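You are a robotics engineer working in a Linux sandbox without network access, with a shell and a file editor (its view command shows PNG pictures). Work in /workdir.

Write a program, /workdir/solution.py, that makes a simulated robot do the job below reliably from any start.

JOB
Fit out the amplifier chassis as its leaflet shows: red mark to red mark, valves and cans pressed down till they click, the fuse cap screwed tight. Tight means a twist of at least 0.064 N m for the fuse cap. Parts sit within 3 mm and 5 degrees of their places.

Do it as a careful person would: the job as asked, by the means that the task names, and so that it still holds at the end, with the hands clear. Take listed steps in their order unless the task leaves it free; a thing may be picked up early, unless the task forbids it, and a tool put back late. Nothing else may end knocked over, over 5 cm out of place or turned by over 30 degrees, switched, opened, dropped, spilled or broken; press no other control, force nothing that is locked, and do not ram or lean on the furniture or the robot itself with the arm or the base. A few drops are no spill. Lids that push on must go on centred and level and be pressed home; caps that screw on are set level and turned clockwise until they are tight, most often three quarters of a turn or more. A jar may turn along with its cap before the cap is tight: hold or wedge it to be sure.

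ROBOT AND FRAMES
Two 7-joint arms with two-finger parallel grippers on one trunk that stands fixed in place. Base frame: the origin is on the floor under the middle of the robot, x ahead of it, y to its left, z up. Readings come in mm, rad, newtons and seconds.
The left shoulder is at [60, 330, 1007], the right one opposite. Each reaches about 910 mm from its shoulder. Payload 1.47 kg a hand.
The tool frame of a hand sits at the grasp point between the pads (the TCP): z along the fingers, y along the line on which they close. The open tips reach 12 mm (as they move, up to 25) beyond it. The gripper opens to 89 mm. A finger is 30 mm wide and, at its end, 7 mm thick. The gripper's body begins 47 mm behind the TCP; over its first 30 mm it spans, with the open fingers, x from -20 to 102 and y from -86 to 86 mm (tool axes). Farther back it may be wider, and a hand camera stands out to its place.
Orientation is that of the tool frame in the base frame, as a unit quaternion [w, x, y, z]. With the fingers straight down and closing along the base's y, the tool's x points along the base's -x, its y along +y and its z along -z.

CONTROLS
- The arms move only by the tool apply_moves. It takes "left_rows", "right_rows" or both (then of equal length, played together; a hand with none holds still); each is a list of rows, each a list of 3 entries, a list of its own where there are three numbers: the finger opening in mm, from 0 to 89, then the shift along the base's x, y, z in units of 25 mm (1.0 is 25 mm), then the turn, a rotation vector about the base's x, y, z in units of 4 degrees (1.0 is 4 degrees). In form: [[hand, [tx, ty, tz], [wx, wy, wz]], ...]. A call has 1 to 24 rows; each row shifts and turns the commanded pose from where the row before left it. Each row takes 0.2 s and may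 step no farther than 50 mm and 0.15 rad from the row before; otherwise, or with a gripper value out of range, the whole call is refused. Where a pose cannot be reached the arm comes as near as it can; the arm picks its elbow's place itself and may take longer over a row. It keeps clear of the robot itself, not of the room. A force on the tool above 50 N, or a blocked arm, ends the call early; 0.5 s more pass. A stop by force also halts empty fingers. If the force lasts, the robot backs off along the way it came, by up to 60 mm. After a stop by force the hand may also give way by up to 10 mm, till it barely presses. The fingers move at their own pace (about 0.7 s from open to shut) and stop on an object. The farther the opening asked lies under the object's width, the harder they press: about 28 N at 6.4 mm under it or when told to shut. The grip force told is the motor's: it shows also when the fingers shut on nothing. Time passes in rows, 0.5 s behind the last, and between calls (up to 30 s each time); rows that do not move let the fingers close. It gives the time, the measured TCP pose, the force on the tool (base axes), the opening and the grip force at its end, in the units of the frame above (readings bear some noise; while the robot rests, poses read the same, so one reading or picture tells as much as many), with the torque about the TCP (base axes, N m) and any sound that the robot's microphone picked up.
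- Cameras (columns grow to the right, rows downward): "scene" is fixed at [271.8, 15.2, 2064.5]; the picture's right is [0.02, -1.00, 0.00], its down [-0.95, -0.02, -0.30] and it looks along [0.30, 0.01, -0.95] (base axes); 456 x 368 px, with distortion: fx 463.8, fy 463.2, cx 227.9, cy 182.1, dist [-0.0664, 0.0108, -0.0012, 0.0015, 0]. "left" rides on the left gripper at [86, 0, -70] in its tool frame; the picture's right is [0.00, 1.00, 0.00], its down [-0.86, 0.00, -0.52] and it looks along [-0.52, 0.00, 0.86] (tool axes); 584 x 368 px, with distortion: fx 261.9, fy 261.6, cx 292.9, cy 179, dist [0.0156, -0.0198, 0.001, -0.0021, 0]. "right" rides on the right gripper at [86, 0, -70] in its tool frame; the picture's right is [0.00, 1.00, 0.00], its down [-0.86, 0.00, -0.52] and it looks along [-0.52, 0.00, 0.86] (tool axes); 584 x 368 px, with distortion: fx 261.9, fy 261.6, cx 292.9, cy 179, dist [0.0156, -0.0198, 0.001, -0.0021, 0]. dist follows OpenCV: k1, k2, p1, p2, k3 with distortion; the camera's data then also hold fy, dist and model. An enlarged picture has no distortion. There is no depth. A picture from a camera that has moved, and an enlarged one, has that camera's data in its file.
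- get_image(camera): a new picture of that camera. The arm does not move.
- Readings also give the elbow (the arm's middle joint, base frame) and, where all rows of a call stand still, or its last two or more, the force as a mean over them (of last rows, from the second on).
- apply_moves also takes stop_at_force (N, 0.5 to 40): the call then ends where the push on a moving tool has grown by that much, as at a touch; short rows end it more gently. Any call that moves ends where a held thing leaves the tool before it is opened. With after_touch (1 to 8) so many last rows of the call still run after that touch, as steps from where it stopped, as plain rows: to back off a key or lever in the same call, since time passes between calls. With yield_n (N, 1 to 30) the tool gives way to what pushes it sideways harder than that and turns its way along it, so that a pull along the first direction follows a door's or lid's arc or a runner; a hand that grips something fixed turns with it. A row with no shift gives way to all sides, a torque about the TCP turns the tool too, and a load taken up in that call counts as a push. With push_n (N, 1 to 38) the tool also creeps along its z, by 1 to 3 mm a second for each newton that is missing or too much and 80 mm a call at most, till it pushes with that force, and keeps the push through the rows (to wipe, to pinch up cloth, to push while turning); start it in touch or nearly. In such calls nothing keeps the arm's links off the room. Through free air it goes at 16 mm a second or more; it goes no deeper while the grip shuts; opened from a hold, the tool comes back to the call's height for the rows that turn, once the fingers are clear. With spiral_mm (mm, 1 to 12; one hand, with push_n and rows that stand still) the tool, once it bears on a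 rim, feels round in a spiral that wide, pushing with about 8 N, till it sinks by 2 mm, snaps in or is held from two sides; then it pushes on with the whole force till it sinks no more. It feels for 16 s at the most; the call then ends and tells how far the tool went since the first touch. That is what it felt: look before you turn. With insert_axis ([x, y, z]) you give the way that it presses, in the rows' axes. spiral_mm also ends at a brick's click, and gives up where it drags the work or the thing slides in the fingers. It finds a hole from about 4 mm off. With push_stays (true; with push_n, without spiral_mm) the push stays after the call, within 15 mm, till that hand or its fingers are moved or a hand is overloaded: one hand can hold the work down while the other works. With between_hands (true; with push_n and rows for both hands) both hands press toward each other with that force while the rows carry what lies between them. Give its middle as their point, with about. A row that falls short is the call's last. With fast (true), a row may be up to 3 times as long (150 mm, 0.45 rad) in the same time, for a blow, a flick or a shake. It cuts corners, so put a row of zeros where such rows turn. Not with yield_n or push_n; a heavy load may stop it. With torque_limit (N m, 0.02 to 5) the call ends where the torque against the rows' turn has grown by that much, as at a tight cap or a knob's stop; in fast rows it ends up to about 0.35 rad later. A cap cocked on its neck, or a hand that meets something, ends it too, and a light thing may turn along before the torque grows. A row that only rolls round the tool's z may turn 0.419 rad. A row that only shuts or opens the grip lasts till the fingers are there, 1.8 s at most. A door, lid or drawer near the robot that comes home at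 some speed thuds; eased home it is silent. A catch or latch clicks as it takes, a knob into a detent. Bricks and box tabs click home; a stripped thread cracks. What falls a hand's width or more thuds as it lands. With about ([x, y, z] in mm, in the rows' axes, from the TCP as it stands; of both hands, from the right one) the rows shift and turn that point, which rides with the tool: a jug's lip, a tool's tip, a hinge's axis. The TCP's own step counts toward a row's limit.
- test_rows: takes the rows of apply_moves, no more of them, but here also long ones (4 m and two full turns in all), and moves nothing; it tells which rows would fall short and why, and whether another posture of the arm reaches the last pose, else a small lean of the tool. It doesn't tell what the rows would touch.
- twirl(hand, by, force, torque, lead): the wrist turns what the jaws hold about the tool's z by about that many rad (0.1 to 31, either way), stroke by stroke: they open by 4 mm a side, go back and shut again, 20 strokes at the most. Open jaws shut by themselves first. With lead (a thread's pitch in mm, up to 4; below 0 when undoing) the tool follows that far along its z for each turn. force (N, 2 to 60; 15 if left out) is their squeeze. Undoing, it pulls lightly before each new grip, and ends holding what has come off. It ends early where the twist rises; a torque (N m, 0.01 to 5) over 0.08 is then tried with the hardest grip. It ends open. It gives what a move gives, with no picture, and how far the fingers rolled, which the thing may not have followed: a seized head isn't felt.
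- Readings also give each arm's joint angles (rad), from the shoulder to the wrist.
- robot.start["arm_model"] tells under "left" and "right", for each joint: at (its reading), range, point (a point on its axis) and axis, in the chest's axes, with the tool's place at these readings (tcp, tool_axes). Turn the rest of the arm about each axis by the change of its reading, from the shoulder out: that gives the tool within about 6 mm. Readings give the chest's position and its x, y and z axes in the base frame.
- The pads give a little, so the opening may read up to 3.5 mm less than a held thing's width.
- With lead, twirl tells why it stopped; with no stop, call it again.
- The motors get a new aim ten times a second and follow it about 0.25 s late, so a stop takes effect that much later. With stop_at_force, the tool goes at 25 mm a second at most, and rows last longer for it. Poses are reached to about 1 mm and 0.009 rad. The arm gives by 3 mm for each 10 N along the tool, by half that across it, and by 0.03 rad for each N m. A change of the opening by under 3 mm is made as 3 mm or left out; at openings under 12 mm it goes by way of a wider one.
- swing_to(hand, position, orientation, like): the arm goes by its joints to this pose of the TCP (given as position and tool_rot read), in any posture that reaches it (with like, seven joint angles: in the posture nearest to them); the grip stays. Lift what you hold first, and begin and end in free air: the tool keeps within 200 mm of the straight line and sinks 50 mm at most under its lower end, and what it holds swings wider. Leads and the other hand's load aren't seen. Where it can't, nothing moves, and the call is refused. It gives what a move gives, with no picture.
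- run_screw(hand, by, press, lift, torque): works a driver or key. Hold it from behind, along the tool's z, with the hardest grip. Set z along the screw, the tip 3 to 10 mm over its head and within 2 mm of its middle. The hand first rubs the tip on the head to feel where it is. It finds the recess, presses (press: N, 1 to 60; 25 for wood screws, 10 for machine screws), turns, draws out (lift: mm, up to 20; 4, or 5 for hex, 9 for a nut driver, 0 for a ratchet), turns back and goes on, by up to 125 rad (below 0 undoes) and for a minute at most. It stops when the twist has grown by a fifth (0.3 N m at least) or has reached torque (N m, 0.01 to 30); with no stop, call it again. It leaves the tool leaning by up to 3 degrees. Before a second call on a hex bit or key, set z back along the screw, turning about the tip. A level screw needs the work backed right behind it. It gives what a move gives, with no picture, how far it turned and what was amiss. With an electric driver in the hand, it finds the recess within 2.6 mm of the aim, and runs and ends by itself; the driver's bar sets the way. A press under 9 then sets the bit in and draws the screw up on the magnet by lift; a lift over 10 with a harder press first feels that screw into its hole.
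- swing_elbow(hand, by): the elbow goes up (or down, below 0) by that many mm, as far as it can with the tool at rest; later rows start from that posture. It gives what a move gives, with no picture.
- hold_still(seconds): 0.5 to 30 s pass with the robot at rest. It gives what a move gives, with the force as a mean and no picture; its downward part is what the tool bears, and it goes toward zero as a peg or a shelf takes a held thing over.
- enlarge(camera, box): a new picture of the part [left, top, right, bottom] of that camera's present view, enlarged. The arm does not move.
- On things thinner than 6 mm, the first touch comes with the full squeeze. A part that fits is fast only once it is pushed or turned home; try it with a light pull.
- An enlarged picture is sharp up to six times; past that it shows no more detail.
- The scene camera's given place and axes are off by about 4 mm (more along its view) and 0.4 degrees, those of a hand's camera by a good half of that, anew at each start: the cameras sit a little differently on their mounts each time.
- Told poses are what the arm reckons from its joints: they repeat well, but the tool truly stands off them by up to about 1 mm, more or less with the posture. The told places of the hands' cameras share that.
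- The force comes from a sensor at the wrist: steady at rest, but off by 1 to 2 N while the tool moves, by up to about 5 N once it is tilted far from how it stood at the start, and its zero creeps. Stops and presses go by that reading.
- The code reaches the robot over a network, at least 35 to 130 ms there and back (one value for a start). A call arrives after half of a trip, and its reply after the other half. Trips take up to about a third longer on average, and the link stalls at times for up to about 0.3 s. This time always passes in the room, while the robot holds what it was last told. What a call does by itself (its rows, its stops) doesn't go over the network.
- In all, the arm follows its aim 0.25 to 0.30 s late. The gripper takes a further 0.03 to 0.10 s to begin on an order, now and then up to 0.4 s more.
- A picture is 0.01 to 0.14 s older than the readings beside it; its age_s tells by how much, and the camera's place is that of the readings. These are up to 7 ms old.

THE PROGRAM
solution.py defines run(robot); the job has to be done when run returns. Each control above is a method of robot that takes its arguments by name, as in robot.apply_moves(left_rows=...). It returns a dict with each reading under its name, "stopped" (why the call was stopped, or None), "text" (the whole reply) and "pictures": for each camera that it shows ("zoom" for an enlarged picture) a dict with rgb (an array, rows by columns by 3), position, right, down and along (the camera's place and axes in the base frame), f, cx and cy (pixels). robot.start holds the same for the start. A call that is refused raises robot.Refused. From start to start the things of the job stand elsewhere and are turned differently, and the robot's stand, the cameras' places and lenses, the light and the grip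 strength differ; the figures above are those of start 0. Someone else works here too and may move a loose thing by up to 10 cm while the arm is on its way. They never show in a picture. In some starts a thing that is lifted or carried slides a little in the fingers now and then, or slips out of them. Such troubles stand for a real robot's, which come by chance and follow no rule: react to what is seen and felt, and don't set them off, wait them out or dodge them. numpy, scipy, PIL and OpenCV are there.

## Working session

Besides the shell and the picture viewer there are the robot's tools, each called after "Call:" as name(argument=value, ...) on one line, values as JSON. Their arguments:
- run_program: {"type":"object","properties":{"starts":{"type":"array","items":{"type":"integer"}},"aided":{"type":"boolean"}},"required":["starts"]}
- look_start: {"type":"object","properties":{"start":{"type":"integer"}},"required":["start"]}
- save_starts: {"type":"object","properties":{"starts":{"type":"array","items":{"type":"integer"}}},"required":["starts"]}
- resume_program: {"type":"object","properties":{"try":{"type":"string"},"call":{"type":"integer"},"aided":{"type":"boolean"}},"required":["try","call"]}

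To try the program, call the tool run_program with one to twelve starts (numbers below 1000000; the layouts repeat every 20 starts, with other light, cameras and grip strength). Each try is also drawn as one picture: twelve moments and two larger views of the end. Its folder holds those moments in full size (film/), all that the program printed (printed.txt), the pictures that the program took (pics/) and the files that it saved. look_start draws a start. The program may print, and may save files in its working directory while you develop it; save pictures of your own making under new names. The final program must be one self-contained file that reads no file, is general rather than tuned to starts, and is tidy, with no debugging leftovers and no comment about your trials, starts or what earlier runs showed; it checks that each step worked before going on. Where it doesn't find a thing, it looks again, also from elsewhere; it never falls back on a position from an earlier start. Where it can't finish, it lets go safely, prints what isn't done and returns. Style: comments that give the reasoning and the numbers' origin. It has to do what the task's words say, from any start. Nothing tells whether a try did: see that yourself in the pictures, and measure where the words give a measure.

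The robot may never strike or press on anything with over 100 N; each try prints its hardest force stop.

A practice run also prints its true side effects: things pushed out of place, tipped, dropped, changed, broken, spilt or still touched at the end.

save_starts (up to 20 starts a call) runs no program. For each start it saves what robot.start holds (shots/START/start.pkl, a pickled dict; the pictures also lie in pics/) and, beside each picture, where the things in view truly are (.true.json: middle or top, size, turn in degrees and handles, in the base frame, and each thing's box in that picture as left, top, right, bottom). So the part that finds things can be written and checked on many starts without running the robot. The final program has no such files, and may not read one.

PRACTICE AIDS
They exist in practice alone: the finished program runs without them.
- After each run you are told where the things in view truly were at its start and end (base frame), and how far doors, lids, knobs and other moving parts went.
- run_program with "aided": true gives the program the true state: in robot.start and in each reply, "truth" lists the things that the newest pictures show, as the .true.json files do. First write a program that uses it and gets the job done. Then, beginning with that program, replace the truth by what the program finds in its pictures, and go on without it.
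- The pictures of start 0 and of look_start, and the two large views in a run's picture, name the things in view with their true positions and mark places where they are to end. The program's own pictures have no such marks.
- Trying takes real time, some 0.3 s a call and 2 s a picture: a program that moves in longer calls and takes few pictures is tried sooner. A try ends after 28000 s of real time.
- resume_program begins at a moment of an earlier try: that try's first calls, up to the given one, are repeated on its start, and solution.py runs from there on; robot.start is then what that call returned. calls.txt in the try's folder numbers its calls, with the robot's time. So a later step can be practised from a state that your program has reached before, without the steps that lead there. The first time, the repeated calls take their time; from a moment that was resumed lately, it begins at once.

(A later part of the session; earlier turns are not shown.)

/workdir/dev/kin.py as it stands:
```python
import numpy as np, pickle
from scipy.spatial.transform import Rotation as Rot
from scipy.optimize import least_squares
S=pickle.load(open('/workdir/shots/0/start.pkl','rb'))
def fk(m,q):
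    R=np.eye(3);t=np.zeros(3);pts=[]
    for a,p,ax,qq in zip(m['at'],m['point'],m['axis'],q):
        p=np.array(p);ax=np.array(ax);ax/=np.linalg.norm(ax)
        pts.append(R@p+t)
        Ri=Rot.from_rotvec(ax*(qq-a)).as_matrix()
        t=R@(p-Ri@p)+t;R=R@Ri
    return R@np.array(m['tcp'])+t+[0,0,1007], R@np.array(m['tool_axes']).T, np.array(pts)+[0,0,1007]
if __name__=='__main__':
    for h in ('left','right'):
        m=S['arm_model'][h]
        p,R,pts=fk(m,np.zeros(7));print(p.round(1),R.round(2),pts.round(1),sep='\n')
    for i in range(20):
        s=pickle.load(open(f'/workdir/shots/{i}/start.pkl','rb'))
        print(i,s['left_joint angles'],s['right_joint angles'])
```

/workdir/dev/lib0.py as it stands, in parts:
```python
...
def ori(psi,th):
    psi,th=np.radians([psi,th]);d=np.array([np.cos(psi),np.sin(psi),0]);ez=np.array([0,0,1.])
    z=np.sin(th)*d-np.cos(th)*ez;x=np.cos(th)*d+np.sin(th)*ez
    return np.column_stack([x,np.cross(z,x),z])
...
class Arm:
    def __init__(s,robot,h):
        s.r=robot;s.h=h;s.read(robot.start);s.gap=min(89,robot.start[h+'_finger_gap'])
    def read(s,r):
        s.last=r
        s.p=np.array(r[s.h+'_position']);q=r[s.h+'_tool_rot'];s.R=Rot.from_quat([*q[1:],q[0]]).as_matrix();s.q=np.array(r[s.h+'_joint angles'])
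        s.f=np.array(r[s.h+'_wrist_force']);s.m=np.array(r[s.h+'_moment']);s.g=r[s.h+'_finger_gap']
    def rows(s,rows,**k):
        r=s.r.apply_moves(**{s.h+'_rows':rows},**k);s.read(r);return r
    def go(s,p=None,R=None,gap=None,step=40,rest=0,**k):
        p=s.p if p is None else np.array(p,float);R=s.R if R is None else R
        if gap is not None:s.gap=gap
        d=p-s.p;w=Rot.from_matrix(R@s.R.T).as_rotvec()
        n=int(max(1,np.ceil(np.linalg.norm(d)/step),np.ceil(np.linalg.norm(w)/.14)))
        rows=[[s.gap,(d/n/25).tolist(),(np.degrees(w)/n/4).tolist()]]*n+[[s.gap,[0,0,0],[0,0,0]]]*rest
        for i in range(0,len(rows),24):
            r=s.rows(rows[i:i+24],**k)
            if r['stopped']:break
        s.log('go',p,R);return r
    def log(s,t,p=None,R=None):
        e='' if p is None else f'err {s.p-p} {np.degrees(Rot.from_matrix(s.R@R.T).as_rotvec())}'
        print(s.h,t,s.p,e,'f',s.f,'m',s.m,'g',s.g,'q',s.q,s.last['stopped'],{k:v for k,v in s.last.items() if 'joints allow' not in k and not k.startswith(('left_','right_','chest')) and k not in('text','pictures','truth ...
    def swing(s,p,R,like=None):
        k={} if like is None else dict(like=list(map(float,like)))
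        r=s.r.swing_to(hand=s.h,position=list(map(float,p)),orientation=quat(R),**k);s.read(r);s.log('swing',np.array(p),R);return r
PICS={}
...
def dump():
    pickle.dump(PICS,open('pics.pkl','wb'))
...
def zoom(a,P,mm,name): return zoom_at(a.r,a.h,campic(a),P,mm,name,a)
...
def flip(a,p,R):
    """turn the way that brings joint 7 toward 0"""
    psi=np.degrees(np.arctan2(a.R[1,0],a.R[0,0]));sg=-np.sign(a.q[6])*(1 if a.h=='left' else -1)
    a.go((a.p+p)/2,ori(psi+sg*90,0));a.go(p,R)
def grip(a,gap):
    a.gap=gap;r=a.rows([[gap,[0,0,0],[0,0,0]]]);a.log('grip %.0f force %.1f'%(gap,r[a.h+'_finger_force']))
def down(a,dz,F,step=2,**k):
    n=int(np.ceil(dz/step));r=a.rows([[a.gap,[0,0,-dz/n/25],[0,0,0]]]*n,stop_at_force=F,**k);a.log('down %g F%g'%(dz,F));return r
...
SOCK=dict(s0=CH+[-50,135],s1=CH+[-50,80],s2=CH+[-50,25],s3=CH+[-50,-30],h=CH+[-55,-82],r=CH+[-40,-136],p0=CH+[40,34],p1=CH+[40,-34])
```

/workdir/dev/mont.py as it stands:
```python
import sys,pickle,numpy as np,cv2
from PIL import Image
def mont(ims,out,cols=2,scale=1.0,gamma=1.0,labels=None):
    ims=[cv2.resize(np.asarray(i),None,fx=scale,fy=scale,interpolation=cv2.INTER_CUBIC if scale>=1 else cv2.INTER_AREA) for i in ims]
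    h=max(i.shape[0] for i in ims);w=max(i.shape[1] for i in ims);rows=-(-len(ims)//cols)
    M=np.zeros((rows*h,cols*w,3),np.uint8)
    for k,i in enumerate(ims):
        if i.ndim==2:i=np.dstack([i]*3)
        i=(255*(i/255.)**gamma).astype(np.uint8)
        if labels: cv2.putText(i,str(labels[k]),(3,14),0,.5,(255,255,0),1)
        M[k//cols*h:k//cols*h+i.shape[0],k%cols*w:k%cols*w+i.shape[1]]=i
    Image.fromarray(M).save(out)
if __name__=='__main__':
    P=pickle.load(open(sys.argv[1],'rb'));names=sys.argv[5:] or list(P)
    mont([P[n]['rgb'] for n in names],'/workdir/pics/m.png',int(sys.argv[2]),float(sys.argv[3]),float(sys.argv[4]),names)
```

Call:
resume_program(try="007_start0", call=46)

```text
start 0: the program ran to its end; ended at 118 s after 14 calls; force stops 0; side effects: none; picture: runs/008_start0/film.png
truly, at the start (base frame, mm): fuse middle [608.0, -254.0, 764.0], turned -90.0 degrees; small valve middle [608.0, 321.0, 779.0], turned -90.0 degrees; small valve middle [608.0, 261.0, 779.0], turned -50.0 degrees; small valve middle [608.0, 201.0, 779.0], turned -125.0 degrees; small valve middle [678.0, 321.0, 779.0], turned -75.0 degrees; screening can middle [773.0, -239.0, 774.0], turned -90.0 degrees; screening can middle [773.0, -304.0, 774.0], turned -90.0 degrees; screening can middle [693.0, -269.0, 774.0], turned -90.0 degrees; screening can middle [693.0, -334.0, 774.0], turned -90.0 degrees; power valve middle [783.0, 316.0, 803.0], turned -120.0 degrees; power valve middle [763.0, 241.0, 803.0], turned -65.0 degrees; rectifier valve middle [683.0, 206.0, 792.0], turned -45.0 degrees; fuse cap middle [608.0, -324.0, 761.0], turned -90.0 degrees
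truly, at the end (base frame, mm): small valve middle [608.0, 321.0, 779.0], turned -90.0 degrees; small valve middle [608.0, 261.0, 779.0], turned -50.0 degrees; small valve middle [608.0, 201.0, 779.0], turned -125.0 degrees; small valve middle [678.0, 321.0, 779.0], turned -75.0 degrees; screening can middle [773.0, -239.0, 774.0], turned -90.0 degrees; screening can middle [773.0, -304.0, 774.0], turned -90.0 degrees; screening can middle [693.0, -269.0, 774.0], turned -90.0 degrees; screening can middle [693.0, -334.0, 774.0], turned -90.0 degrees; power valve middle [783.0, 316.0, 803.0], turned -120.0 degrees; power valve middle [719.0, -48.0, 857.0], turned -90.0 degrees; rectifier valve middle [683.0, 206.0, 792.0], turned -45.0 degrees; fuse cap middle [623.0, -96.0, 828.0], turned -47.0 degrees; amplifier chassis middle [678.0, -14.0, 803.0], turned -90.0 degrees; amplifier board middle [698.0, -14.0, 751.0], turned -90.0 degrees; amplifier leaflet middle [1017.0, -74.0, 873.0], turned -95.0 degrees
  0.5 2.3] m [-0.04  0.22 -0.04] g 30.8 q [ 0.41  0.84  0.18  1.18 -0.18  0.75  0.09] None {'clock': 102.5}
left step [717.4 -47.6 887.2]  f [0.6 0.7 4.5] m [-0.01  0.25 -0.03] g 30.8 q [ 0.41  0.84  0.18  1.18 -0.18  0.74  0.09] None {'clock': 104.0}
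left step [717.2 -47.7 886.6]  f [0.  1.3 6. ] m [-0.01  0.28 -0.05] g 30.8 q [ 0.41  0.84  0.18  1.18 -0.18  0.74  0.09] None {'clock': 105.7}
left step [717.4 -47.8 886. ]  f [-0.7  1.6  7.6] m [ 0.03  0.33 -0.04] g 30.8 q [ 0.41  0.84  0.17  1.18 -0.18  0.74  0.09] None {'clock': 107.2}
left step [717.4 -47.8 884.4]  f [-0.5  1.7  7.6] m [ 0.01  0.34 -0.04] g 30.8 q [ 0.41  0.85  0.17  1.18 -0.18  0.74  0.09] None {'clock': 108.6}
left step [717.4 -47.9 884.3]  f [-1.4  1.8  9.3] m [ 0.08  0.38 -0.03] g 30.8 q [ 0.41  0.85  0.17  1.18 -0.18  0.74  0.09] None {'clock': 110.1}
left step [717.5 -47.9 883.9]  f [-1.9  2.3 11.3] m [ 0.12  0.46 -0.03] g 30.8 q [ 0.41  0.85  0.17  1.18 -0.18  0.74  0.09] None {'clock': 111.6}
left step [717.5 -47.9 883.5]  f [-2.4  1.9 13. ] m [ 0.07  0.46 -0.05] g 30.8 q [ 0.41  0.85  0.18  1.19 -0.18  0.73  0.08] None {'clock': 113.0}
left step [717.8 -48.4 883.2]  f [-1.6  1.9 14.5] m [ 0.07  0.42 -0.04] g 30.8 q [ 0.41  0.85  0.17  1.19 -0.18  0.72  0.09] None {'clock': 114.5}
clock: 114.5
left_position: [717.8, -48.4, 883.2]
left_tool_rot: [0.052, 0.947, -0.254, 0.189]
left_wrist_force: [-1.6, 1.9, 14.5]
left_mean force: [-2.03, 2.25, 14.53]
left_moment: [0.07, 0.42, -0.04]
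left_finger_gap: 30.8
left_finger_force: 28.3
left_joint angles: [0.408, 0.846, 0.175, 1.19, -0.18, 0.724, 0.087]
left_elbow: [288.9, 221.0, 1163.0]
right_position: [519.4, -359.7, 1000.2]
right_tool_rot: [0.003, -0.276, 0.961, 0.003]
right_wrist_force: [-0.4, 0.0, -0.3]
right_mean force: [-0.43, 0.12, -0.27]
right_moment: [-0.01, -0.06, -0.01]
right_finger_gap: 44.8
right_finger_force: 0.0
right_joint angles: [0.565, -0.063, -0.618, 2.004, -0.031, 1.187, 2.541]
right_elbow: [97.0, -342.9, 1301.8]
left joints allow a turn about the tool's z of: [3.491, -3.316]
chest position: [-0.3, 0.3, 1006.9]
chest axes: [[1.0, 0.0, 0.0004], [0.0, 1.0, -0.0001], [-0.0004, 0.0001, 1.0]]
left grip 46 force 0.1 [717.8 -48.3 883. ]  f [1.3 0.5 0.6] m [-0.05  0.21 -0.04] g 45.6 q [ 0.41  0.84  0.17  1.19 -0.18  0.72  0.09] None {'clock': 116.5}
left go [717.3 -47.4 937.3] err [ -0.7   0.6 -12.7] [0.45 0.37 0.07] f [1.3 0.3 1. ] m [-0.02  0.25 -0.05] g 45.6 q [ 0.41  0.8   0.18  1.1  -0.17  0.87  0.07] None {'clock': 117.7}
```

```bash
cd /workdir/dev; cat > e5.py <<'E'
def run(robot):
    a=Arm(robot,'left');a.gap=0;a.log('start')
    p=a.p.copy()
    down(a,24,4)
    Z=[0,[0,0,0],[0,0,0]]
    for F in (12,20,28,36):
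        try:
            r=a.rows([Z]*8,push_n=F,insert_axis=[0,0,-1]);a.log('push %g'%F)
        except robot.Refused as e:
            print(e)
            r=a.rows([Z]*8,push_n=F,insert_axis=[0,0,-1],spiral_mm=2);a.log('spiral %g'%F)
    zoom(a,[*SOCK['p1'],825],90,'z')
    grip(a,46);a.go([*SOCK['p1'],950]);robot.get_image(camera='scene')
    dump()
E
cat lib0.py e5.py > ../solution.py
```

```text
(no output)
```

Call:
resume_program(try="007_start0", call=46)

```text
start 0: the program ran to its end; ended at 114 s after 9 calls; force stops 0; side effects: none; picture: runs/009_start0/film.png
truly, at the start (base frame, mm): fuse middle [608.0, -254.0, 764.0], turned -90.0 degrees; small valve middle [608.0, 321.0, 779.0], turned -90.0 degrees; small valve middle [608.0, 261.0, 779.0], turned -50.0 degrees; small valve middle [608.0, 201.0, 779.0], turned -125.0 degrees; small valve middle [678.0, 321.0, 779.0], turned -75.0 degrees; screening can middle [773.0, -239.0, 774.0], turned -90.0 degrees; screening can middle [773.0, -304.0, 774.0], turned -90.0 degrees; screening can middle [693.0, -269.0, 774.0], turned -90.0 degrees; screening can middle [693.0, -334.0, 774.0], turned -90.0 degrees; power valve middle [783.0, 316.0, 803.0], turned -120.0 degrees; power valve middle [763.0, 241.0, 803.0], turned -65.0 degrees; rectifier valve middle [683.0, 206.0, 792.0], turned -45.0 degrees; fuse cap middle [608.0, -324.0, 761.0], turned -90.0 degrees
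truly, at the end (base frame, mm): small valve middle [608.0, 321.0, 779.0], turned -90.0 degrees; small valve middle [608.0, 261.0, 779.0], turned -50.0 degrees; small valve middle [608.0, 201.0, 779.0], turned -125.0 degrees; small valve middle [678.0, 321.0, 779.0], turned -75.0 degrees; screening can middle [773.0, -239.0, 774.0], turned -90.0 degrees; screening can middle [773.0, -304.0, 774.0], turned -90.0 degrees; screening can middle [693.0, -269.0, 774.0], turned -90.0 degrees; screening can middle [693.0, -334.0, 774.0], turned -90.0 degrees; power valve middle [783.0, 316.0, 803.0], turned -120.0 degrees; power valve middle [721.0, -50.0, 854.0], turned -90.0 degrees; rectifier valve middle [683.0, 206.0, 792.0], turned -45.0 degrees; fuse cap middle [623.0, -96.0, 828.0], turned -47.0 degrees; amplifier chassis middle [678.0, -14.0, 803.0], turned -90.0 degrees; amplifier board middle [698.0, -14.0, 751.0], turned -90.0 degrees; amplifier leaflet middle [1017.0, -74.0, 873.0], turned -95.0 degrees
, -0.9914], [-0.6219, 0.7825, 0.0305], [-0.7539, -0.6088, 0.2469], [-0.6281, 0.7781, 0.0008], [0.0008, -0.0004, 1.0]], 'slides': [False, False, False, False, False, False, False], 'tcp': [468.9, 645.2, 27.5], 'tool_axes': [[-1.0, -0.0004, 0.0008], [-0.0004, 1.0, 0.0004], [-0.0008, 0.0004, -1.0]]}, 'right': {'at': [-0.50457, -0.26634, -0.28484, 1.90171, -0.074, 1.49662, 2.36754], 'range': [[-3.05433, 3.05433], [-2.02458, 2.05949], [-3.05433, 3.05433], [-0.05236, 3.15905], [-3.05433, 3.05433], [-1.65806, 3.10669], [-3.05433, 3.05433]], 'point': [[60.0, -330.0, 0.0], [60.0, -330.0, 0.0], [-7.5, -292.7, 282.7], [27.9, -329.1, 295.9], [272.2, -576.1, 347.5], [272.2, -576.1, 347.5], [326.5, -629.1, 250.4]], 'axis': [[0.0, 0.0, 1.0], [0.4834, 0.8754, 0.0], [-0.2305, 0.1273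, 0.9647], [0.7012, 0.7091, 0.074], [0.713, -0.6972, -0.0746], [0.6992, 0.7149, 0.0003], [-0.0002, 0.0006, -1.0]], 'slides': [False, False, False, False, False, False, False], 'tcp': [326.5, -629.1, 100.6], 'tool_axes': [[-1.0, 0.0003, 0.0002], [0.0003, 1.0, 0.0006], [-0.0002, 0.0006, -1.0]]}}}
left down 24 F4 [717.2 -47.9 888. ]  f [1.6 0.1 0.7] m [-0.05  0.2  -0.03] g 30.8 q [ 0.41  0.84  0.18  1.18 -0.18  0.75  0.09] stopped in row 5 (left hand): the force on the tool changed by as much as was asked; the commanded pose now lies on the row's line, as far along as the tool got {'clock': 101.0, 'stopped in row 5 (left hand)': "the force on the tool changed by as much as was asked; the commanded pose now lies on the row's line, as far along as the tool got"}
left push 12 [717.6 -47.9 884. ]  f [-2.6  2.6 10.4] m [ 0.13  0.47 -0.04] g 30.8 q [ 0.41  0.85  0.17  1.18 -0.18  0.74  0.09] None {'clock': 103.3}
left push 20 [719.5 -49.2 882.2]  f [-1.6  1.7 18.6] m [ 0.06  0.44 -0.03] g 30.8 q [ 0.41  0.85  0.17  1.19 -0.18  0.71  0.09] None {'clock': 105.6}
left push 28 [719.6 -49.3 878.7]  f [-6.9  5.7 27.7] m [ 0.06  0.52 -0.07] g 30.8 q [ 0.41  0.85  0.17  1.2  -0.18  0.69  0.09] None {'clock': 107.9, 'heard': 'snap'}
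left push 36 [721.  -50.  877.8]  f [-9.6  6.2 34.8] m [ 0.09  0.51 -0.01] g 30.8 q [ 0.41  0.85  0.17  1.2  -0.18  0.68  0.09] None {'clock': 110.1}
left grip 46 force 0.1 [720.8 -49.8 877.9]  f [1.4 0.5 0.8] m [-0.04  0.23 -0.05] g 45.6 q [ 0.41  0.85  0.17  1.22 -0.18  0.67  0.09] None {'clock': 112.2}
left go [714.4 -45.5 913.5] err [ -3.6   2.5 -36.5] [1.16 1.62 0.01] f [1.3 0.4 0.8] m [-0.04  0.21 -0.04] g 45.6 q [ 0.41  0.8   0.18  1.18 -0.17  0.79  0.08] None {'clock': 114.0}
```

```bash
cd /workdir/dev; python3 - <<'E'
s=open('lib0.py').read()
s=s.replace("s.gap=min(89,robot.start[h+'_finger_gap'])","s.gap=min(89,robot.start[h+'_finger_gap']);s.sync()\n    def sync(s): s.cp=s.p.copy();s.cR=s.R.copy()")
s=s.replace("r=s.r.apply_moves(**{s.h+'_rows':rows},**k);s.read(r);return r","""r=s.r.apply_moves(**{s.h+'_rows':rows},**k);s.read(r)
        for g,t,w in rows: s.cp=s.cp+25*np.array(t);s.cR=Rot.from_rotvec(np.radians(4*np.array(w))).as_matrix()@s.cR
        if r['stopped']: s.sync()
        return r""")
s=s.replace("p=s.p if p is None else np.array(p,float);R=s.R if R is None else R","p=s.cp if p is None else np.array(p,float);R=s.cR if R is None else R")
s=s.replace("d=p-s.p;w=Rot.from_matrix(R@s.R.T)","d=p-s.cp;w=Rot.from_matrix(R@s.cR.T)")
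s=s.replace("s.read(r);s.log('swing'","s.read(r);s.sync();s.log('swing'")
s=s.replace("s.f=np.array(r[s.h+'_wrist_force'])","s.f=np.array(r.get(s.h+'_mean force',r[s.h+'_wrist_force']))")
s=s.replace("'q',s.q,s.last['stopped'],","str(s.last['stopped'] or '')[:60],").replace("'joints allow' not in k and","'joints allow' not in k and 'stopped' not in k and 'arm_model'!=k and")
open('lib0.py','w').write(s)
E
cat > e6.py <<'E'
def run(robot):
    L=Arm(robot,'left');Rt=Arm(robot,'right');D=[]
    def rec(a,t): D.append(dict(h=a.h,t=t,cp=a.cp.copy(),cR=a.cR.copy(),p=a.p,R=a.R,q=a.q,f=a.f,m=a.m))
    flip(L,np.array([520,360,1000]),ori(0,10));flip(Rt,np.array([520,-360,1000]),ori(0,10))
    for a,spots in ((L,[((678,0),-25,22,798),((690,265),0,5,748),((668,-90),-35,25,798)]),(Rt,[((665,-60),20,0,798),((672,60),30,22,798)])):
        for xy,psi,th,z in spots:
            R=ori(psi,th);a.go([*xy,930],R,gap=3)
            for k in range(3):
                a.go([*xy,z+60],R);rec(a,'free');a.go([*xy,z+32],R,rest=2);rec(a,'free')
            for k in range(22):
                a.go(a.cp-[0,0,2.5 if a.f[2]>3 else 2],rest=2);rec(a,'push')
                if a.f[2]>28:break
            a.go([*xy,z+32],R,rest=2,step=8);rec(a,'free');a.go([*xy,930])
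        a.go([520,360 if a is L else -360,1000],ori(0,10))
    pickle.dump(D,open('D.pkl','wb'))
E
cat lib0.py e6.py > ../solution.py
```

```text
(no output)
```

Call:
run_program(starts=[0])

```text
start 0: the program ran to its end; ended at 164 s after 107 calls; force stops 0; side effects: none; picture: runs/010_start0/film.png
truly, at the start (base frame, mm): fuse middle [608.0, -254.0, 764.0], turned -90.0 degrees; small valve middle [608.0, 321.0, 779.0], turned -90.0 degrees; small valve middle [608.0, 261.0, 779.0], turned -50.0 degrees; small valve middle [608.0, 201.0, 779.0], turned -125.0 degrees; small valve middle [678.0, 321.0, 779.0], turned -75.0 degrees; screening can middle [773.0, -239.0, 774.0], turned -90.0 degrees; screening can middle [773.0, -304.0, 774.0], turned -90.0 degrees; screening can middle [693.0, -269.0, 774.0], turned -90.0 degrees; screening can middle [693.0, -334.0, 774.0], turned -90.0 degrees; power valve middle [783.0, 316.0, 803.0], turned -120.0 degrees; power valve middle [763.0, 241.0, 803.0], turned -65.0 degrees; rectifier valve middle [683.0, 206.0, 792.0], turned -45.0 degrees; fuse cap middle [608.0, -324.0, 761.0], turned -90.0 degrees
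truly, at the end (base frame, mm): fuse middle [609.0, -254.0, 764.0], turned -90.0 degrees; small valve middle [609.0, 321.0, 779.0], turned -90.0 degrees; small valve middle [609.0, 261.0, 779.0], turned -50.0 degrees; small valve middle [609.0, 201.0, 779.0], turned -125.0 degrees; small valve middle [679.0, 321.0, 779.0], turned -75.0 degrees; screening can middle [774.0, -239.0, 774.0], turned -90.0 degrees; screening can middle [774.0, -304.0, 774.0], turned -90.0 degrees; screening can middle [694.0, -269.0, 774.0], turned -90.0 degrees; screening can middle [694.0, -334.0, 774.0], turned -90.0 degrees; power valve middle [784.0, 316.0, 803.0], turned -120.0 degrees; power valve middle [764.0, 241.0, 803.0], turned -65.0 degrees; rectifier valve middle [685.0, 206.0, 792.0], turned -47.0 degrees; fuse cap middle [609.0, -324.0, 761.0], turned -90.0 degrees; amplifier chassis middle [679.0, -14.0, 803.0], turned -90.0 degrees
2] [-0.1   0.12  0.11] f [-0.8  0.1 -0.1] m [-0.02 -0.1  -0.02] g 3.9  {'clock': 137.8}
right go [671.5  60.  830. ] err [-0.5  0.   0. ] [-0.1   0.12  0.11] f [-0.77 -0.03  0.04] m [ 0.02 -0.11 -0.02] g 3.9  {'clock': 139.9}
right go [671.4  60.  828.2] err [-0.6  0.   0.2] [-0.1   0.12  0.11] f [-0.89 -0.02 -0.09] m [-0.01 -0.11 -0.03] g 3.9  {'clock': 141.1}
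right go [671.5  60.1 825.9] err [-0.5  0.1 -0.1] [-0.1   0.12  0.11] f [-0.96  0.    0.42] m [-0.02 -0.14 -0.03] g 0.0  {'clock': 143.0}
right go [671.7  60.3 825.9] err [-0.3  0.3  1.9] [ 0.07 -0.07  0.12] f [-1.79 -0.61  2.58] m [-0.02 -0.09 -0.02] g 0.0  {'clock': 144.9}
right go [671.8  60.4 825.9] err [-0.2  0.4  3.9] [ 0.07 -0.07  0.12] f [-3.09 -1.52  5.01] m [-0.07 -0.04 -0.04] g 0.0  {'clock': 146.2}
right go [671.9  60.3 825.9] err [-0.1  0.3  6.4] [ 0.21 -0.15  0.13] f [-3.98 -1.36  7.14] m [-0.07 -0.01 -0.03] g 0.0  {'clock': 147.4}
right go [671.9  60.4 825.9] err [-0.1  0.4  8.9] [ 0.21 -0.15  0.13] f [-5.86 -2.58 10.6 ] m [-0.12  0.06 -0.03] g 0.0  {'clock': 148.7}
right go [672.   60.4 825.9] err [ 0.   0.4 11.4] [ 0.21 -0.17  0.16] f [-6.99 -3.39 13.  ] m [-0.13  0.11 -0.02] g 0.0  {'clock': 150.0}
right go [672.3  60.8 825.8] err [ 0.3  0.8 13.8] [ 0.21 -0.17  0.16] f [-8.57 -4.47 16.36] m [-0.17  0.16 -0.03] g 0.0  {'clock': 151.4}
right go [672.3  60.8 825.8] err [ 0.3  0.8 16.3] [ 0.16 -0.41  0.13] f [-8.59 -4.95 18.43] m [-0.21  0.17 -0.01] g 0.0  {'clock': 152.7}
right go [672.4  60.8 825.8] err [ 0.4  0.8 18.8] [ 0.27 -0.38  0.15] f [-10.49  -6.29  21.99] m [-0.24  0.26 -0.02] g 0.0  {'clock': 153.9}
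right go [672.4  60.9 825.7] err [ 0.4  0.9 21.2] [ 0.27 -0.38  0.15] f [-11.82  -7.19  24.41] m [-0.27  0.3  -0.02] g 0.0  {'clock': 155.2}
right go [672.7  61.  825.7] err [ 0.7  1.  23.7] [ 0.32 -0.49  0.03] f [-13.37  -8.25  27.75] m [-0.3   0.35 -0.03] g 0.0  {'clock': 156.5}
right go [673.1  61.1 825.7] err [ 1.1  1.1 26.2] [ 0.32 -0.49  0.03] f [-14.45  -9.01  30.06] m [-0.32  0.41 -0.02] g 0.0  {'clock': 157.8}
right go [671.8  60.  829.9] err [-0.2  0.  -0.1] [ 0.1  -0.18  0.11] f [-0.54 -0.01 -0.06] m [-0.01 -0.07 -0.02] g 3.9 stopped in row 6 (right hand): the held thing left the tool; {'clock': 159.4}
right go [671.9  59.6 929.6] err [-0.1 -0.4 -0.4] [-0.03  0.11  0.01] f [-0.9 -0.4  0. ] m [ 0.04 -0.12  0.  ] g 3.9  {'clock': 160.7}
right go [ 519.6 -360.1  999.9] err [-0.4 -0.1 -0.1] [0.23 0.02 0.02] f [-0.4 -0.1  0.1] m [ 0.03 -0.06  0.  ] g 3.9  {'clock': 163.8}
```

```bash
cd /workdir/dev; cat > fitk.py <<'E'
from kin import *
np.set_printoptions(precision=2,suppress=True,linewidth=170)
D=pickle.load(open('/workdir/runs/010_start0/D.pkl','rb'))
def jac(m,q):
    p,R,_=fk(m,q);J=[]
    for i in range(7):
        d=np.zeros(7);d[i]=1e-5;p2,R2,_=fk(m,q+d);J.append(np.r_[(p2-p)/1e3,Rot.from_matrix(R2@R.T).as_rotvec()]/1e-5)
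    return np.array(J).T
A=[];B=[]
for d in D:
    e=np.r_[(d['p']-d['cp']),Rot.from_matrix(d['R']@d['cR'].T).as_rotvec()*200]
    if d['t']=='free': f0=d['f'];m0=d['m'];print(d['h'],e);continue
    W=np.r_[d['f']-f0,d['m']-m0];J=jac(S['arm_model'][d['h']],d['q']);tau=J.T@W
    if np.linalg.norm(W[:3])>3:
        z=d['R'][:,2];Fz=z*(z@W[:3])
        X=np.column_stack([J*tau*np.array([1e3]*3+[200]*3)[:,None],np.r_[Fz,0,0,0],np.r_[W[:3]-Fz,0,0,0],np.r_[0,0,0,W[3:]*200]])
        A.append(X);B.append(e);d['X']=X;d['e']=e;d['W']=W
from scipy.optimize import nnls
for cols in (range(7),range(7,10),range(10)):
    cols=list(cols)
    c,r=nnls(np.vstack(A)[:,cols],np.concatenate(B));print(c*1000,1/np.maximum(c,1e-9),r/np.sqrt(len(B)*6))
for d in D[::3]:
    if 'X' in d: print(d['W'],d['e'],d['X']@c-d['e'])
E
python3 fitk.py
```

```text
left [-0.8  -0.5   0.9   0.5   0.05  0.32]
left [-0.6   0.1   1.3   0.5   0.05  0.32]
left [-1.1  -0.8   0.5   0.5   0.05  0.32]
left [-0.8   0.1   0.    0.66  0.42 -0.08]
left [-1.   -0.3   0.5   0.17  0.05 -0.22]
left [-0.8   0.2   0.1   0.5   0.05  0.32]
left [0. 0. 0. 0. 0. 0.]
left [ 0.6   0.5   1.6  -0.38  0.25 -0.42]
left [ 3.8   0.3  11.7  -4.76 -2.15 -1.01]
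left [ 0.2   0.4   1.2  -0.38  0.25 -0.42]
left [ 3.2   0.9  11.2  -4.76 -2.15 -1.01]
left [-1.    0.8  -0.1   0.02  0.65 -0.4 ]
left [ 3.5   0.4  11.4  -4.76 -2.55 -1.01]
left [ 3.8   0.6  11.2  -5.18 -2.15 -0.63]
left [ 0.7   0.9   0.1  -0.83  0.02  0.06]
left [ 0.1   0.4   0.   -0.83  0.02  0.06]
left [ 0.1   0.8   0.8  -1.03 -0.33  0.46]
left [ 0.2   1.3  -0.1  -0.54 -0.08  0.51]
left [ 0.    1.2   0.9  -1.03 -0.33  0.46]
left [ 0.5   0.7   0.3  -0.83  0.02  0.06]
left [0. 0. 0. 0. 0. 0.]
right [ 0.9  -0.4   0.5  -0.86  0.25  0.13]
right [ 0.2  -1.   -0.6  -0.86  0.25  0.13]
right [ 0.7  -0.1   0.2  -0.86  0.25  0.13]
right [ 0.6  -0.7  -0.8  -0.86  0.25  0.13]
right [ 1.   -0.2  -1.6  -0.86  0.25  0.13]
right [ 0.4  -0.8  -0.2  -0.86  0.25  0.13]
right [0. 0. 0. 0. 0. 0.]
right [0.   0.5  0.1  0.14 0.15 0.42]
right [ 0.    0.   -0.3  -0.34  0.43  0.37]
right [-1.3   0.3   0.4  -0.34  0.43  0.37]
right [-0.6  -0.2   0.2  -0.34  0.43  0.37]
right [-0.4  -0.2  -1.2  -0.34  0.43  0.37]
right [-0.5   0.    0.   -0.34  0.43  0.37]
right [0. 0. 0. 0. 0. 0.]
[  0.     1.85   0.27   0.    41.61   0.   173.25] [1.00e+09 5.41e+02 3.70e+03 1.00e+09 2.40e+01 1.00e+09 5.77e+00] 2.8657812934274696
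[722.76   0.     5.5 ] [1.38e+00 1.00e+09 1.82e+02] 3.5042631420201373
[  0.     0.     0.8    2.68  19.21   4.08 132.34 502.46 146.71  35.31] [1.00e+09 1.00e+09 1.25e+03 3.74e+02 5.21e+01 2.45e+02 7.56e+00 1.99e+00 6.82e+00 2.83e+01] 1.9394223396255033
[-1.33  1.43  5.97  0.06  0.1   0.02] [-0.6  -0.7   4.3   0.01 -0.32  0.18] [ 1.87  0.39  1.44 -0.37 -0.2   0.33]
[-5.28  4.22 14.55  0.12  0.2   0.  ] [-0.4  -0.9  11.8   0.23 -1.17  0.29] [ 2.09  0.63  1.31 -0.54 -0.01 -0.49]
[-10.     6.22  24.12   0.21   0.38   0.01] [-0.4  -0.9  19.3  -0.33 -1.85  0.25] [ 2.3   0.14  2.03 -0.38  0.7  -0.09]
[-1.26  0.79  7.3  -0.35  0.   -0.05] [ 5.4   0.5  17.4  -7.54 -3.37 -1.53] [ -2.74  -0.82 -10.78   4.44   1.72   1.35]
[-1.83  1.86 15.09 -0.81  0.06 -0.13] [ 8.3   0.5  24.2  -9.92 -5.77 -2.03] [ -2.28  -1.04 -10.12   2.82   2.5    1.44]
[-2.39  2.23  8.72  0.1   0.09  0.  ] [ 0.9   0.9   7.1  -1.21 -1.18  0.02] [ 0.57 -1.36  1.65  0.8  -0.12 -0.27]
[-6.73  5.42 16.83  0.23  0.24  0.03] [ 1.1   0.7  14.5  -1.33 -1.56  0.05] [ 0.17 -0.8   1.16  0.91  0.53  0.49]
[-10.98   7.82  25.43   0.3    0.38   0.01] [ 1.8   0.3  22.1  -1.93 -2.18  0.02] [-0.39 -0.65  1.46  0.94  0.87  0.35]
[-4.76 -1.14 10.36 -0.02  0.11  0.01] [1.2  1.2  7.1  0.39 0.07 0.52] [-0.64  0.18  0.72  0.53  0.19 -0.53]
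[-11.11  -4.15  21.55  -0.11   0.3    0.02] [ 1.3   1.2  14.5  -0.   -0.    0.52] [-0.99 -0.04  0.78  0.34  1.45 -0.22]
[-14.18  -6.1   30.78  -0.2    0.5    0.02] [ 1.4   1.3  22.    0.07 -0.39  0.52] [ 0.31 -0.13  0.48 -0.24  2.24 -0.12]
[-3.21 -1.33  7.1  -0.09  0.1  -0.01] [-0.1   0.3   6.4   0.72 -0.51  0.46] [ 0.49  0.32  0.14 -0.48  0.12 -0.55]
[-7.8  -4.44 16.32 -0.19  0.27 -0.01] [ 0.3   0.8  13.8   0.74 -0.58  0.56] [ 0.17 -0.18  0.68 -0.42  0.24 -0.71]
[-11.05  -7.16  24.37  -0.29   0.41   0.  ] [ 0.4   0.9  21.2   0.94 -1.34  0.52] [ 0.64 -0.28  0.5  -0.81  0.61 -0.17]
```

```bash
cd /workdir/dev; sed -i "s/    if np.linalg.norm(W\[:3\])>3:/    if np.linalg.norm(W[:3])>3 and d['p'][1]<200:/; s/for cols in (range(7),range(7,10),range(10)):/for cols in (range(10),range(7)):/" fitk.py; python3 fitk.py | tail -14
```

```text
right [ 0.7  -0.1   0.2  -0.86  0.25  0.13]
right [ 0.6  -0.7  -0.8  -0.86  0.25  0.13]
right [ 1.   -0.2  -1.6  -0.86  0.25  0.13]
right [ 0.4  -0.8  -0.2  -0.86  0.25  0.13]
right [0. 0. 0. 0. 0. 0.]
right [0.   0.5  0.1  0.14 0.15 0.42]
right [ 0.    0.   -0.3  -0.34  0.43  0.37]
right [-1.3   0.3   0.4  -0.34  0.43  0.37]
right [-0.6  -0.2   0.2  -0.34  0.43  0.37]
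right [-0.4  -0.2  -1.2  -0.34  0.43  0.37]
right [-0.5   0.    0.   -0.34  0.43  0.37]
right [0. 0. 0. 0. 0. 0.]
[  0.42   0.84   0.64   0.62   2.25   3.59  19.03 356.19   0.    21.81] [2.35e+03 1.20e+03 1.57e+03 1.61e+03 4.44e+02 2.79e+02 5.25e+01 2.81e+00 1.00e+09 4.58e+01] 0.4989878064178709
[0.08 1.74 1.02 0.   2.48 0.   4.71] [1.20e+04 5.75e+02 9.77e+02 1.00e+09 4.03e+02 1.00e+09 2.12e+02] 1.8230810489224765Traceback (most recent call last):
  File "/workdir/dev/fitk.py", line 23, in <module>
    if 'X' in d: print(d['W'],d['e'],d['X']@c-d['e'])
                                     ~~~~~~^~
ValueError: matmul: Input operand 1 has a mismatch in its core dimension 0, with gufunc signature (n?,k),(k,m?)->(n?,m?) (size 7 is different from 10)
```

```bash
cd /workdir/dev; python3 - <<'E' | tail -32
s=open('fitk.py').read().split('from scipy.optimize import nnls')[0].replace("print(d['h'],e);","")
exec(s)
A=np.vstack(A);B=np.concatenate(B)
k=1/np.array([1500,1500,1000,1000,1000,800,800.])
for c in (np.r_[k,.3,.15,.03],np.r_[k,.3,0,0],np.r_[k,.3,0,.03]):
    print(np.sqrt(np.mean((A@c-B)**2)))
A2=np.column_stack([A[:,:7]@k,A[:,7:]]);c2=np.linalg.lstsq(A2,B,rcond=None)[0];print(c2*1000,np.sqrt(np.mean((A2@c2-B)**2)))
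c=np.r_[k*c2[0],c2[1:]]
c3=np.array([0.42,0.84,0.64,0.62,2.25,3.59,19.03,356.19,0.,21.81])/1e3
for d in D[::4]:
    if 'X' in d: print(d['W'],d['e'],d['X']@c-d['e'],d['X']@c3-d['e'])
m=S['arm_model']['left']
for q in ([0.41,0.84,0.18,1.18,-0.18,0.75,0.09],[0.54,0.63,0.11,1.59,-0.47,0.65,0.96]):
  J=jac(m,np.array(q));z=fk(m,q)[1][:,2];F=np.array([0,0,30.])
  for cc in (c,c3,np.r_[k,.3,.15,.03]):
    e=J@(cc[:7]*(J[:3].T@F));Fz=z*(z@F);print(e[:3]*1e3+cc[7]*Fz+cc[8]*(F-Fz),np.degrees(e[3:]))
E
```

```text
0.9907891121274643
1.0852059689418094
0.9807065201384203
[1065.28  365.43   90.53   21.64] 0.5482132371445106
[-5.28  4.22 14.55  0.12  0.2   0.  ] [-0.4  -0.9  11.8   0.23 -1.17  0.29] [ 1.39  1.28  0.11 -0.66 -0.07 -0.1 ] [ 1.13  0.87  0.18 -0.75 -0.23 -0.26]
[-11.45   7.09  26.74   0.23   0.44   0.  ] [-0.3  -0.9  21.8  -0.33 -1.85  0.25] [ 1.07  0.71 -0.24 -0.45  0.13 -0.17] [ 0.94  0.47 -0.08 -0.55 -0.11 -0.3 ]
[-5.52  4.55 14.41  0.2   0.21  0.01] [ 1.    0.8  12.   -1.21 -1.18  0.02] [-0.43 -0.68  0.45  0.79  0.05  0.12] [-0.54 -0.82  0.57  0.69 -0.15  0.01]
[-10.98   7.82  25.43   0.3    0.38   0.01] [ 1.8   0.3  22.1  -1.93 -2.18  0.02] [-1.54 -0.6  -0.23  0.92  0.36  0.02] [-1.46 -0.57  0.01  0.75  0.02 -0.03]
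[-7.04 -2.22 14.39 -0.06  0.18 -0.01] [1.2  1.2  9.5  0.39 0.07 0.52] [-0.33 -0.03  0.87  0.08 -0.69 -0.43] [-0.33 -0.38  0.67 -0.13 -0.25 -0.55]
[-12.44  -5.27  27.67  -0.18   0.45   0.02] [ 1.4   1.2  19.5   0.07 -0.39  0.52] [ 0.79  0.11  0.47  0.42 -0.45 -0.38] [ 0.56 -0.18  0.09 -0.01  0.4  -0.34]
[-2.32 -1.49  4.97 -0.09  0.07 -0.02] [-0.2   0.4   3.9   0.24 -0.23  0.4 ] [ 0.27 -0.35  0.24 -0.24 -0.1  -0.5 ] [ 0.27 -0.34  0.27 -0.23 -0.12 -0.49]
[-7.8  -4.44 16.32 -0.19  0.27 -0.01] [ 0.3   0.8  13.8   0.74 -0.58  0.56] [-0.35 -0.15 -0.15 -0.2  -0.32 -0.5 ] [-0.2  -0.3  -0.04 -0.17 -0.43 -0.53]
[-12.6   -8.22  27.71  -0.32   0.46  -0.01] [ 0.7   1.   23.7   1.12 -1.7   0.12] [-0.3  -0.58 -0.49 -0.26  0.09 -0.17] [-0.28 -0.52 -0.31 -0.19 -0.09 -0.11]
[ 4.09 -2.43 31.08] [-1.12 -1.9   0.03]
[ 3.89 -2.46 31.06] [-1.31 -2.26 -0.01]
[ 4.81 -2.86 28.34] [-1.05 -1.78  0.03]
[ 3.87 -5.04 27.22] [-1.13 -1.58 -0.09]
[ 2.49 -5.63 26.61] [-1.33 -1.74 -0.28]
[ 4.76 -4.76 24.73] [-1.06 -1.48 -0.08]
```

```bash
cd /workdir/dev; cat >> lib0.py <<'E'
def jacobian(m,q):
    R=np.eye(3);t=np.zeros(3);P=[];A=[]
    for a,p,ax,qq in zip(m['at'],m['point'],m['axis'],q):
        p=np.array(p);ax=np.array(ax)/np.linalg.norm(ax);P.append(R@p+t);A.append(R@ax)
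        Ri=Rot.from_rotvec(ax*(qq-a)).as_matrix();t=R@(p-Ri@p)+t;R=R@Ri
    tcp=R@np.array(m['tcp'])+t
    return np.vstack([np.cross(A,(tcp-P)/1e3).T,np.transpose(A)])
KJ=np.array([1500,1500,1000,1000,1000,800,800.])/1.065
def give(a,F):
    F=np.array(F,float);J=jacobian(a.r.start['arm_model'][a.h],a.q);e=J@(J[:3].T@F/KJ);z=a.R[:,2];Fz=z*(z@F)
    return e[:3]*1e3+.365*Fz+.09*(F-Fz),e[3:]
def truth(robot,name,near):
    t=[t for t in robot.get_image(camera='scene')['truth'] if t['name']==name]
    t=min(t,key=lambda t:np.linalg.norm(np.array(t['centre'][:2])-near[:2])) if t else None
    print('TRUTH',t and {k:t[k] for k in('name','centre','yaw','tilt','foot_top_z')})
E
cat > e5.py <<'E'
def run(robot):
    a=Arm(robot,'left');a.gap=0;b=Arm(robot,'right')
    a.go(a.p+[0,0,20]);a.sync()
    b.go([450,-300,950],ori(215,0));b.go([530,-170,860],ori(215,-20))
    S=SOCK['p1'];R=ori(-30,22)
    a.go([*S,894],R);zoom(b,[*S,825],70,'a');truth(robot,'power valve',S)
    for z,F in [(888,0),(886,4),(884,8),(883,12),(882,16),(881,20),(880,23),(880,26),(879,29),(879,32),(879,35)]:
        d,w=give(a,[0,0,F]);a.go(np.array([*S,z])-d,Rot.from_rotvec(-w).as_matrix()@R,step=3,rest=2)
        print('   dev',a.p-[*S,z],np.degrees(Rot.from_matrix(a.R@R.T).as_rotvec()))
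        if F in (8,20,29,35): zoom(b,[*S,825],70,'F%d'%F);truth(robot,'power valve',S)
    a.go([*S,a.p[2]-1],R,step=5);grip(a,46);zoom(b,[*S,825],70,'end');a.go([*S,950]);truth(robot,'power valve',S)
    dump()
E
cat lib0.py e5.py > ../solution.py
```

```text
(no output)
```

Call:
resume_program(try="007_start0", call=46, aided=true)

```text
start 0: the program ran to its end; ended at 127 s after 30 calls; force stops 0; side effects: none; picture: runs/011_start0/film.png
truly, at the start (base frame, mm): fuse middle [608.0, -254.0, 764.0], turned -90.0 degrees; small valve middle [608.0, 321.0, 779.0], turned -90.0 degrees; small valve middle [608.0, 261.0, 779.0], turned -50.0 degrees; small valve middle [608.0, 201.0, 779.0], turned -125.0 degrees; small valve middle [678.0, 321.0, 779.0], turned -75.0 degrees; screening can middle [773.0, -239.0, 774.0], turned -90.0 degrees; screening can middle [773.0, -304.0, 774.0], turned -90.0 degrees; screening can middle [693.0, -269.0, 774.0], turned -90.0 degrees; screening can middle [693.0, -334.0, 774.0], turned -90.0 degrees; power valve middle [783.0, 316.0, 803.0], turned -120.0 degrees; power valve middle [763.0, 241.0, 803.0], turned -65.0 degrees; rectifier valve middle [683.0, 206.0, 792.0], turned -45.0 degrees; fuse cap middle [608.0, -324.0, 761.0], turned -90.0 degrees
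truly, at the end (base frame, mm): small valve middle [608.0, 321.0, 779.0], turned -90.0 degrees; small valve middle [608.0, 261.0, 779.0], turned -50.0 degrees; small valve middle [608.0, 201.0, 779.0], turned -125.0 degrees; small valve middle [678.0, 321.0, 779.0], turned -75.0 degrees; screening can middle [773.0, -239.0, 774.0], turned -90.0 degrees; screening can middle [773.0, -304.0, 774.0], turned -90.0 degrees; screening can middle [693.0, -269.0, 774.0], turned -90.0 degrees; screening can middle [693.0, -334.0, 774.0], turned -90.0 degrees; power valve middle [783.0, 316.0, 803.0], turned -120.0 degrees; power valve middle [718.0, -48.0, 853.0], turned -90.0 degrees; rectifier valve middle [683.0, 206.0, 792.0], turned -45.0 degrees; fuse cap middle [623.0, -96.0, 828.0], turned -47.0 degrees; amplifier chassis middle [678.0, -14.0, 803.0], turned -90.0 degrees; amplifier board middle [698.0, -14.0, 751.0], turned -90.0 degrees; amplifier leaflet middle [1017.0, -74.0, 873.0], turned -95.0 degrees
2  0.   0.4] [-0.21 -0.15 -0.13]
TRUTH {'name': 'power valve', 'centre': [718.0, -48.0, 858.0], 'yaw': -90.0, 'tilt': 0, 'foot_top_z': [807.0, 910.0]}
left go [717.9 -48.3 883.8] err [ 1.57 -1.28 13.24] [-0.44 -0.99 -0.11] f [ 0.62  0.09 11.47] m [-0.1   0.23 -0.05] g 30.8  {'clock': 111.3}
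   dev [-0.1 -0.3  0.8] [ 0.01 -0.23 -0.12]
left go [718.1 -48.2 883.1] err [ 2.32 -1.52 17.7 ] [-0.61 -0.98 -0.22] f [-0.81  1.06 15.53] m [-0.01  0.35 -0.05] g 30.8  {'clock': 112.8}
   dev [ 0.1 -0.2  1.1] [-0.02  0.04 -0.23]
left go [718.2 -48.8 882.1] err [ 3.01 -2.44 21.84] [-0.51 -1.18 -0.18] f [-1.06  1.45 19.59] m [ 0.02  0.38 -0.04] g 30.8  {'clock': 114.4}
   dev [ 0.2 -0.8  1.1] [ 0.23  0.09 -0.19]
TRUTH {'name': 'power valve', 'centre': [719.0, -49.0, 856.0], 'yaw': -90.0, 'tilt': 1, 'foot_top_z': [804.0, 908.0]}
left go [718.1 -48.6 878.1] err [ 3.33 -2.51 21.97] [-0.83 -1.69 -0.21] f [-1.55  1.22 19.49] m [-0.09  0.21 -0.04] g 30.8  {'clock': 116.1, 'heard': 'snap'}
   dev [ 0.1 -0.6 -1.9] [ 0.03 -0.23 -0.23]
left go [718.1 -48.7 878.1] err [ 3.82 -2.91 25.03] [-0.94 -1.88 -0.21] f [-1.34  1.6  22.34] m [-0.1   0.23 -0.04] g 30.8  {'clock': 117.6}
   dev [ 0.1 -0.7 -1.9] [ 0.03 -0.23 -0.23]
left go [718.1 -48.7 878.1] err [ 4.26 -3.16 29.14] [-1.05 -2.07 -0.2 ] f [-3.53  2.92 26.6 ] m [-0.01  0.34 -0.04] g 30.8  {'clock': 119.0}
   dev [ 0.1 -0.7 -0.9] [ 0.03 -0.23 -0.23]
TRUTH {'name': 'power valve', 'centre': [718.0, -49.0, 853.0], 'yaw': -90.0, 'tilt': 1, 'foot_top_z': [801.0, 904.0]}
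left go [718.3 -48.5 878.1] err [ 4.87 -3.2  32.26] [-1.21 -1.99 -0.2 ] f [-2.72  2.09 28.73] m [-0.04  0.24 -0.04] g 30.8  {'clock': 120.7}
   dev [ 0.3 -0.5 -0.9] [-0.02  0.04 -0.23]
left go [718.3 -48.7 878.1] err [ 5.34 -3.64 35.41] [-1.1  -2.24 -0.16] f [-4.47  3.05 31.75] m [-0.08  0.31 -0.03] g 30.8  {'clock': 122.2}
   dev [ 0.3 -0.7 -0.9] [ 0.2  -0.02 -0.19]
TRUTH {'name': 'power valve', 'centre': [719.0, -49.0, 853.0], 'yaw': -90.0, 'tilt': 1, 'foot_top_z': [801.0, 904.0]}
left go [717.9 -48.4 878. ] err [-0.1 -0.4  0.9] [-0.11 -0.31 -0.24] f [ 1.4 -1.1  1.4] m [-0.12  0.12 -0.03] g 30.8  {'clock': 124.5}
left grip 46 force 0.0 [718.2 -48.2 878. ]  f [ 1.17 -0.08  0.93] m [-0.01  0.18 -0.02] g 45.6  {'clock': 125.6}
left go [717.6 -47.7 950.3] err [-0.4  0.3  0.3] [-0.06 -0.21 -0.36] f [1.  0.5 0.4] m [-0.05  0.17 -0.04] g 45.6  {'clock': 126.9}
TRUTH {'name': 'power valve', 'centre': [718.0, -48.0, 853.0], 'yaw': -90.0, 'tilt': 0, 'foot_top_z': [801.0, 904.0]}
```

```bash
cd /workdir; python3 dev/mont.py runs/011_start0/pics.pkl 3 0.8 0.6
```

```text
(no output)
```

View /workdir/pics/m.png

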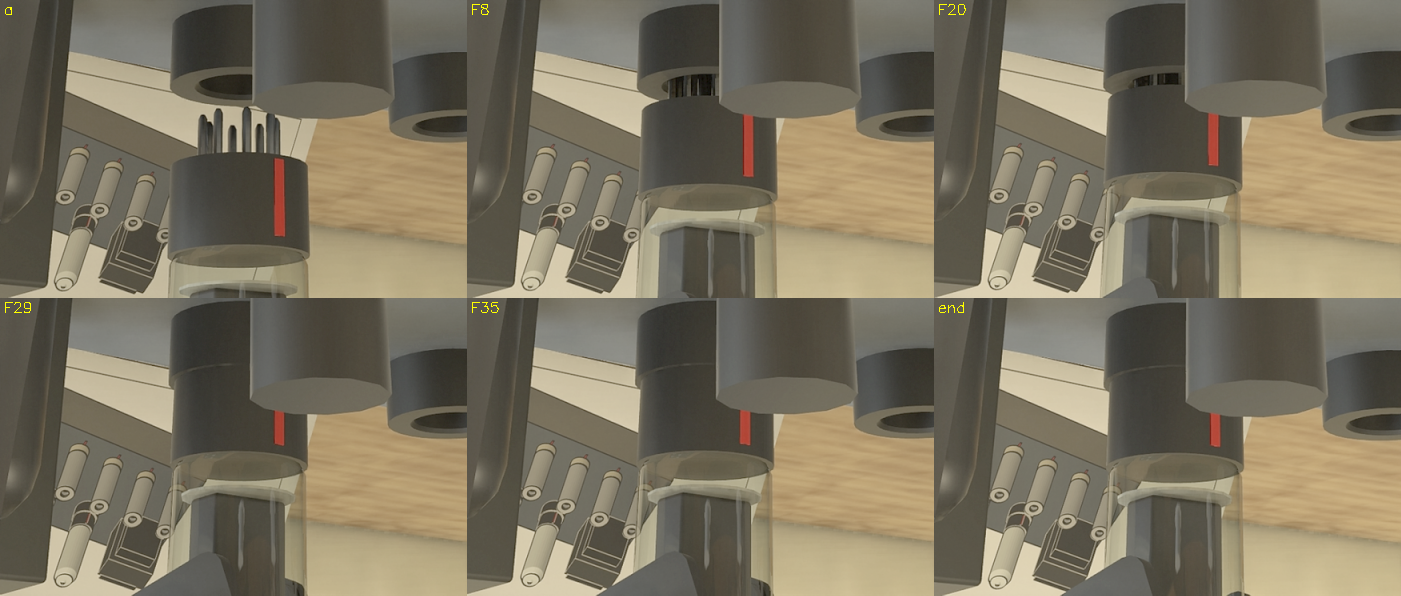

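```bash
cd /workdir/dev; cat > e5.py <<'E'
def run(robot):
    a=Arm(robot,'right');a.gap=0
    truth(robot,'fuse cap',SOCK['h'])
    for i in range(4):
        r=robot.twirl(hand='right',by=6.3,force=20,torque=0.1,lead=1.0);a.read(r);a.log('twirl');truth(robot,'fuse cap',SOCK['h'])
        print([l for l in r['text'].split('\n') if not l.startswith(('left','right_','chest'))])
        if r['fingers rolled']<6:break
E
cat lib0.py e5.py > ../solution.py
```

```text
(no output)
```

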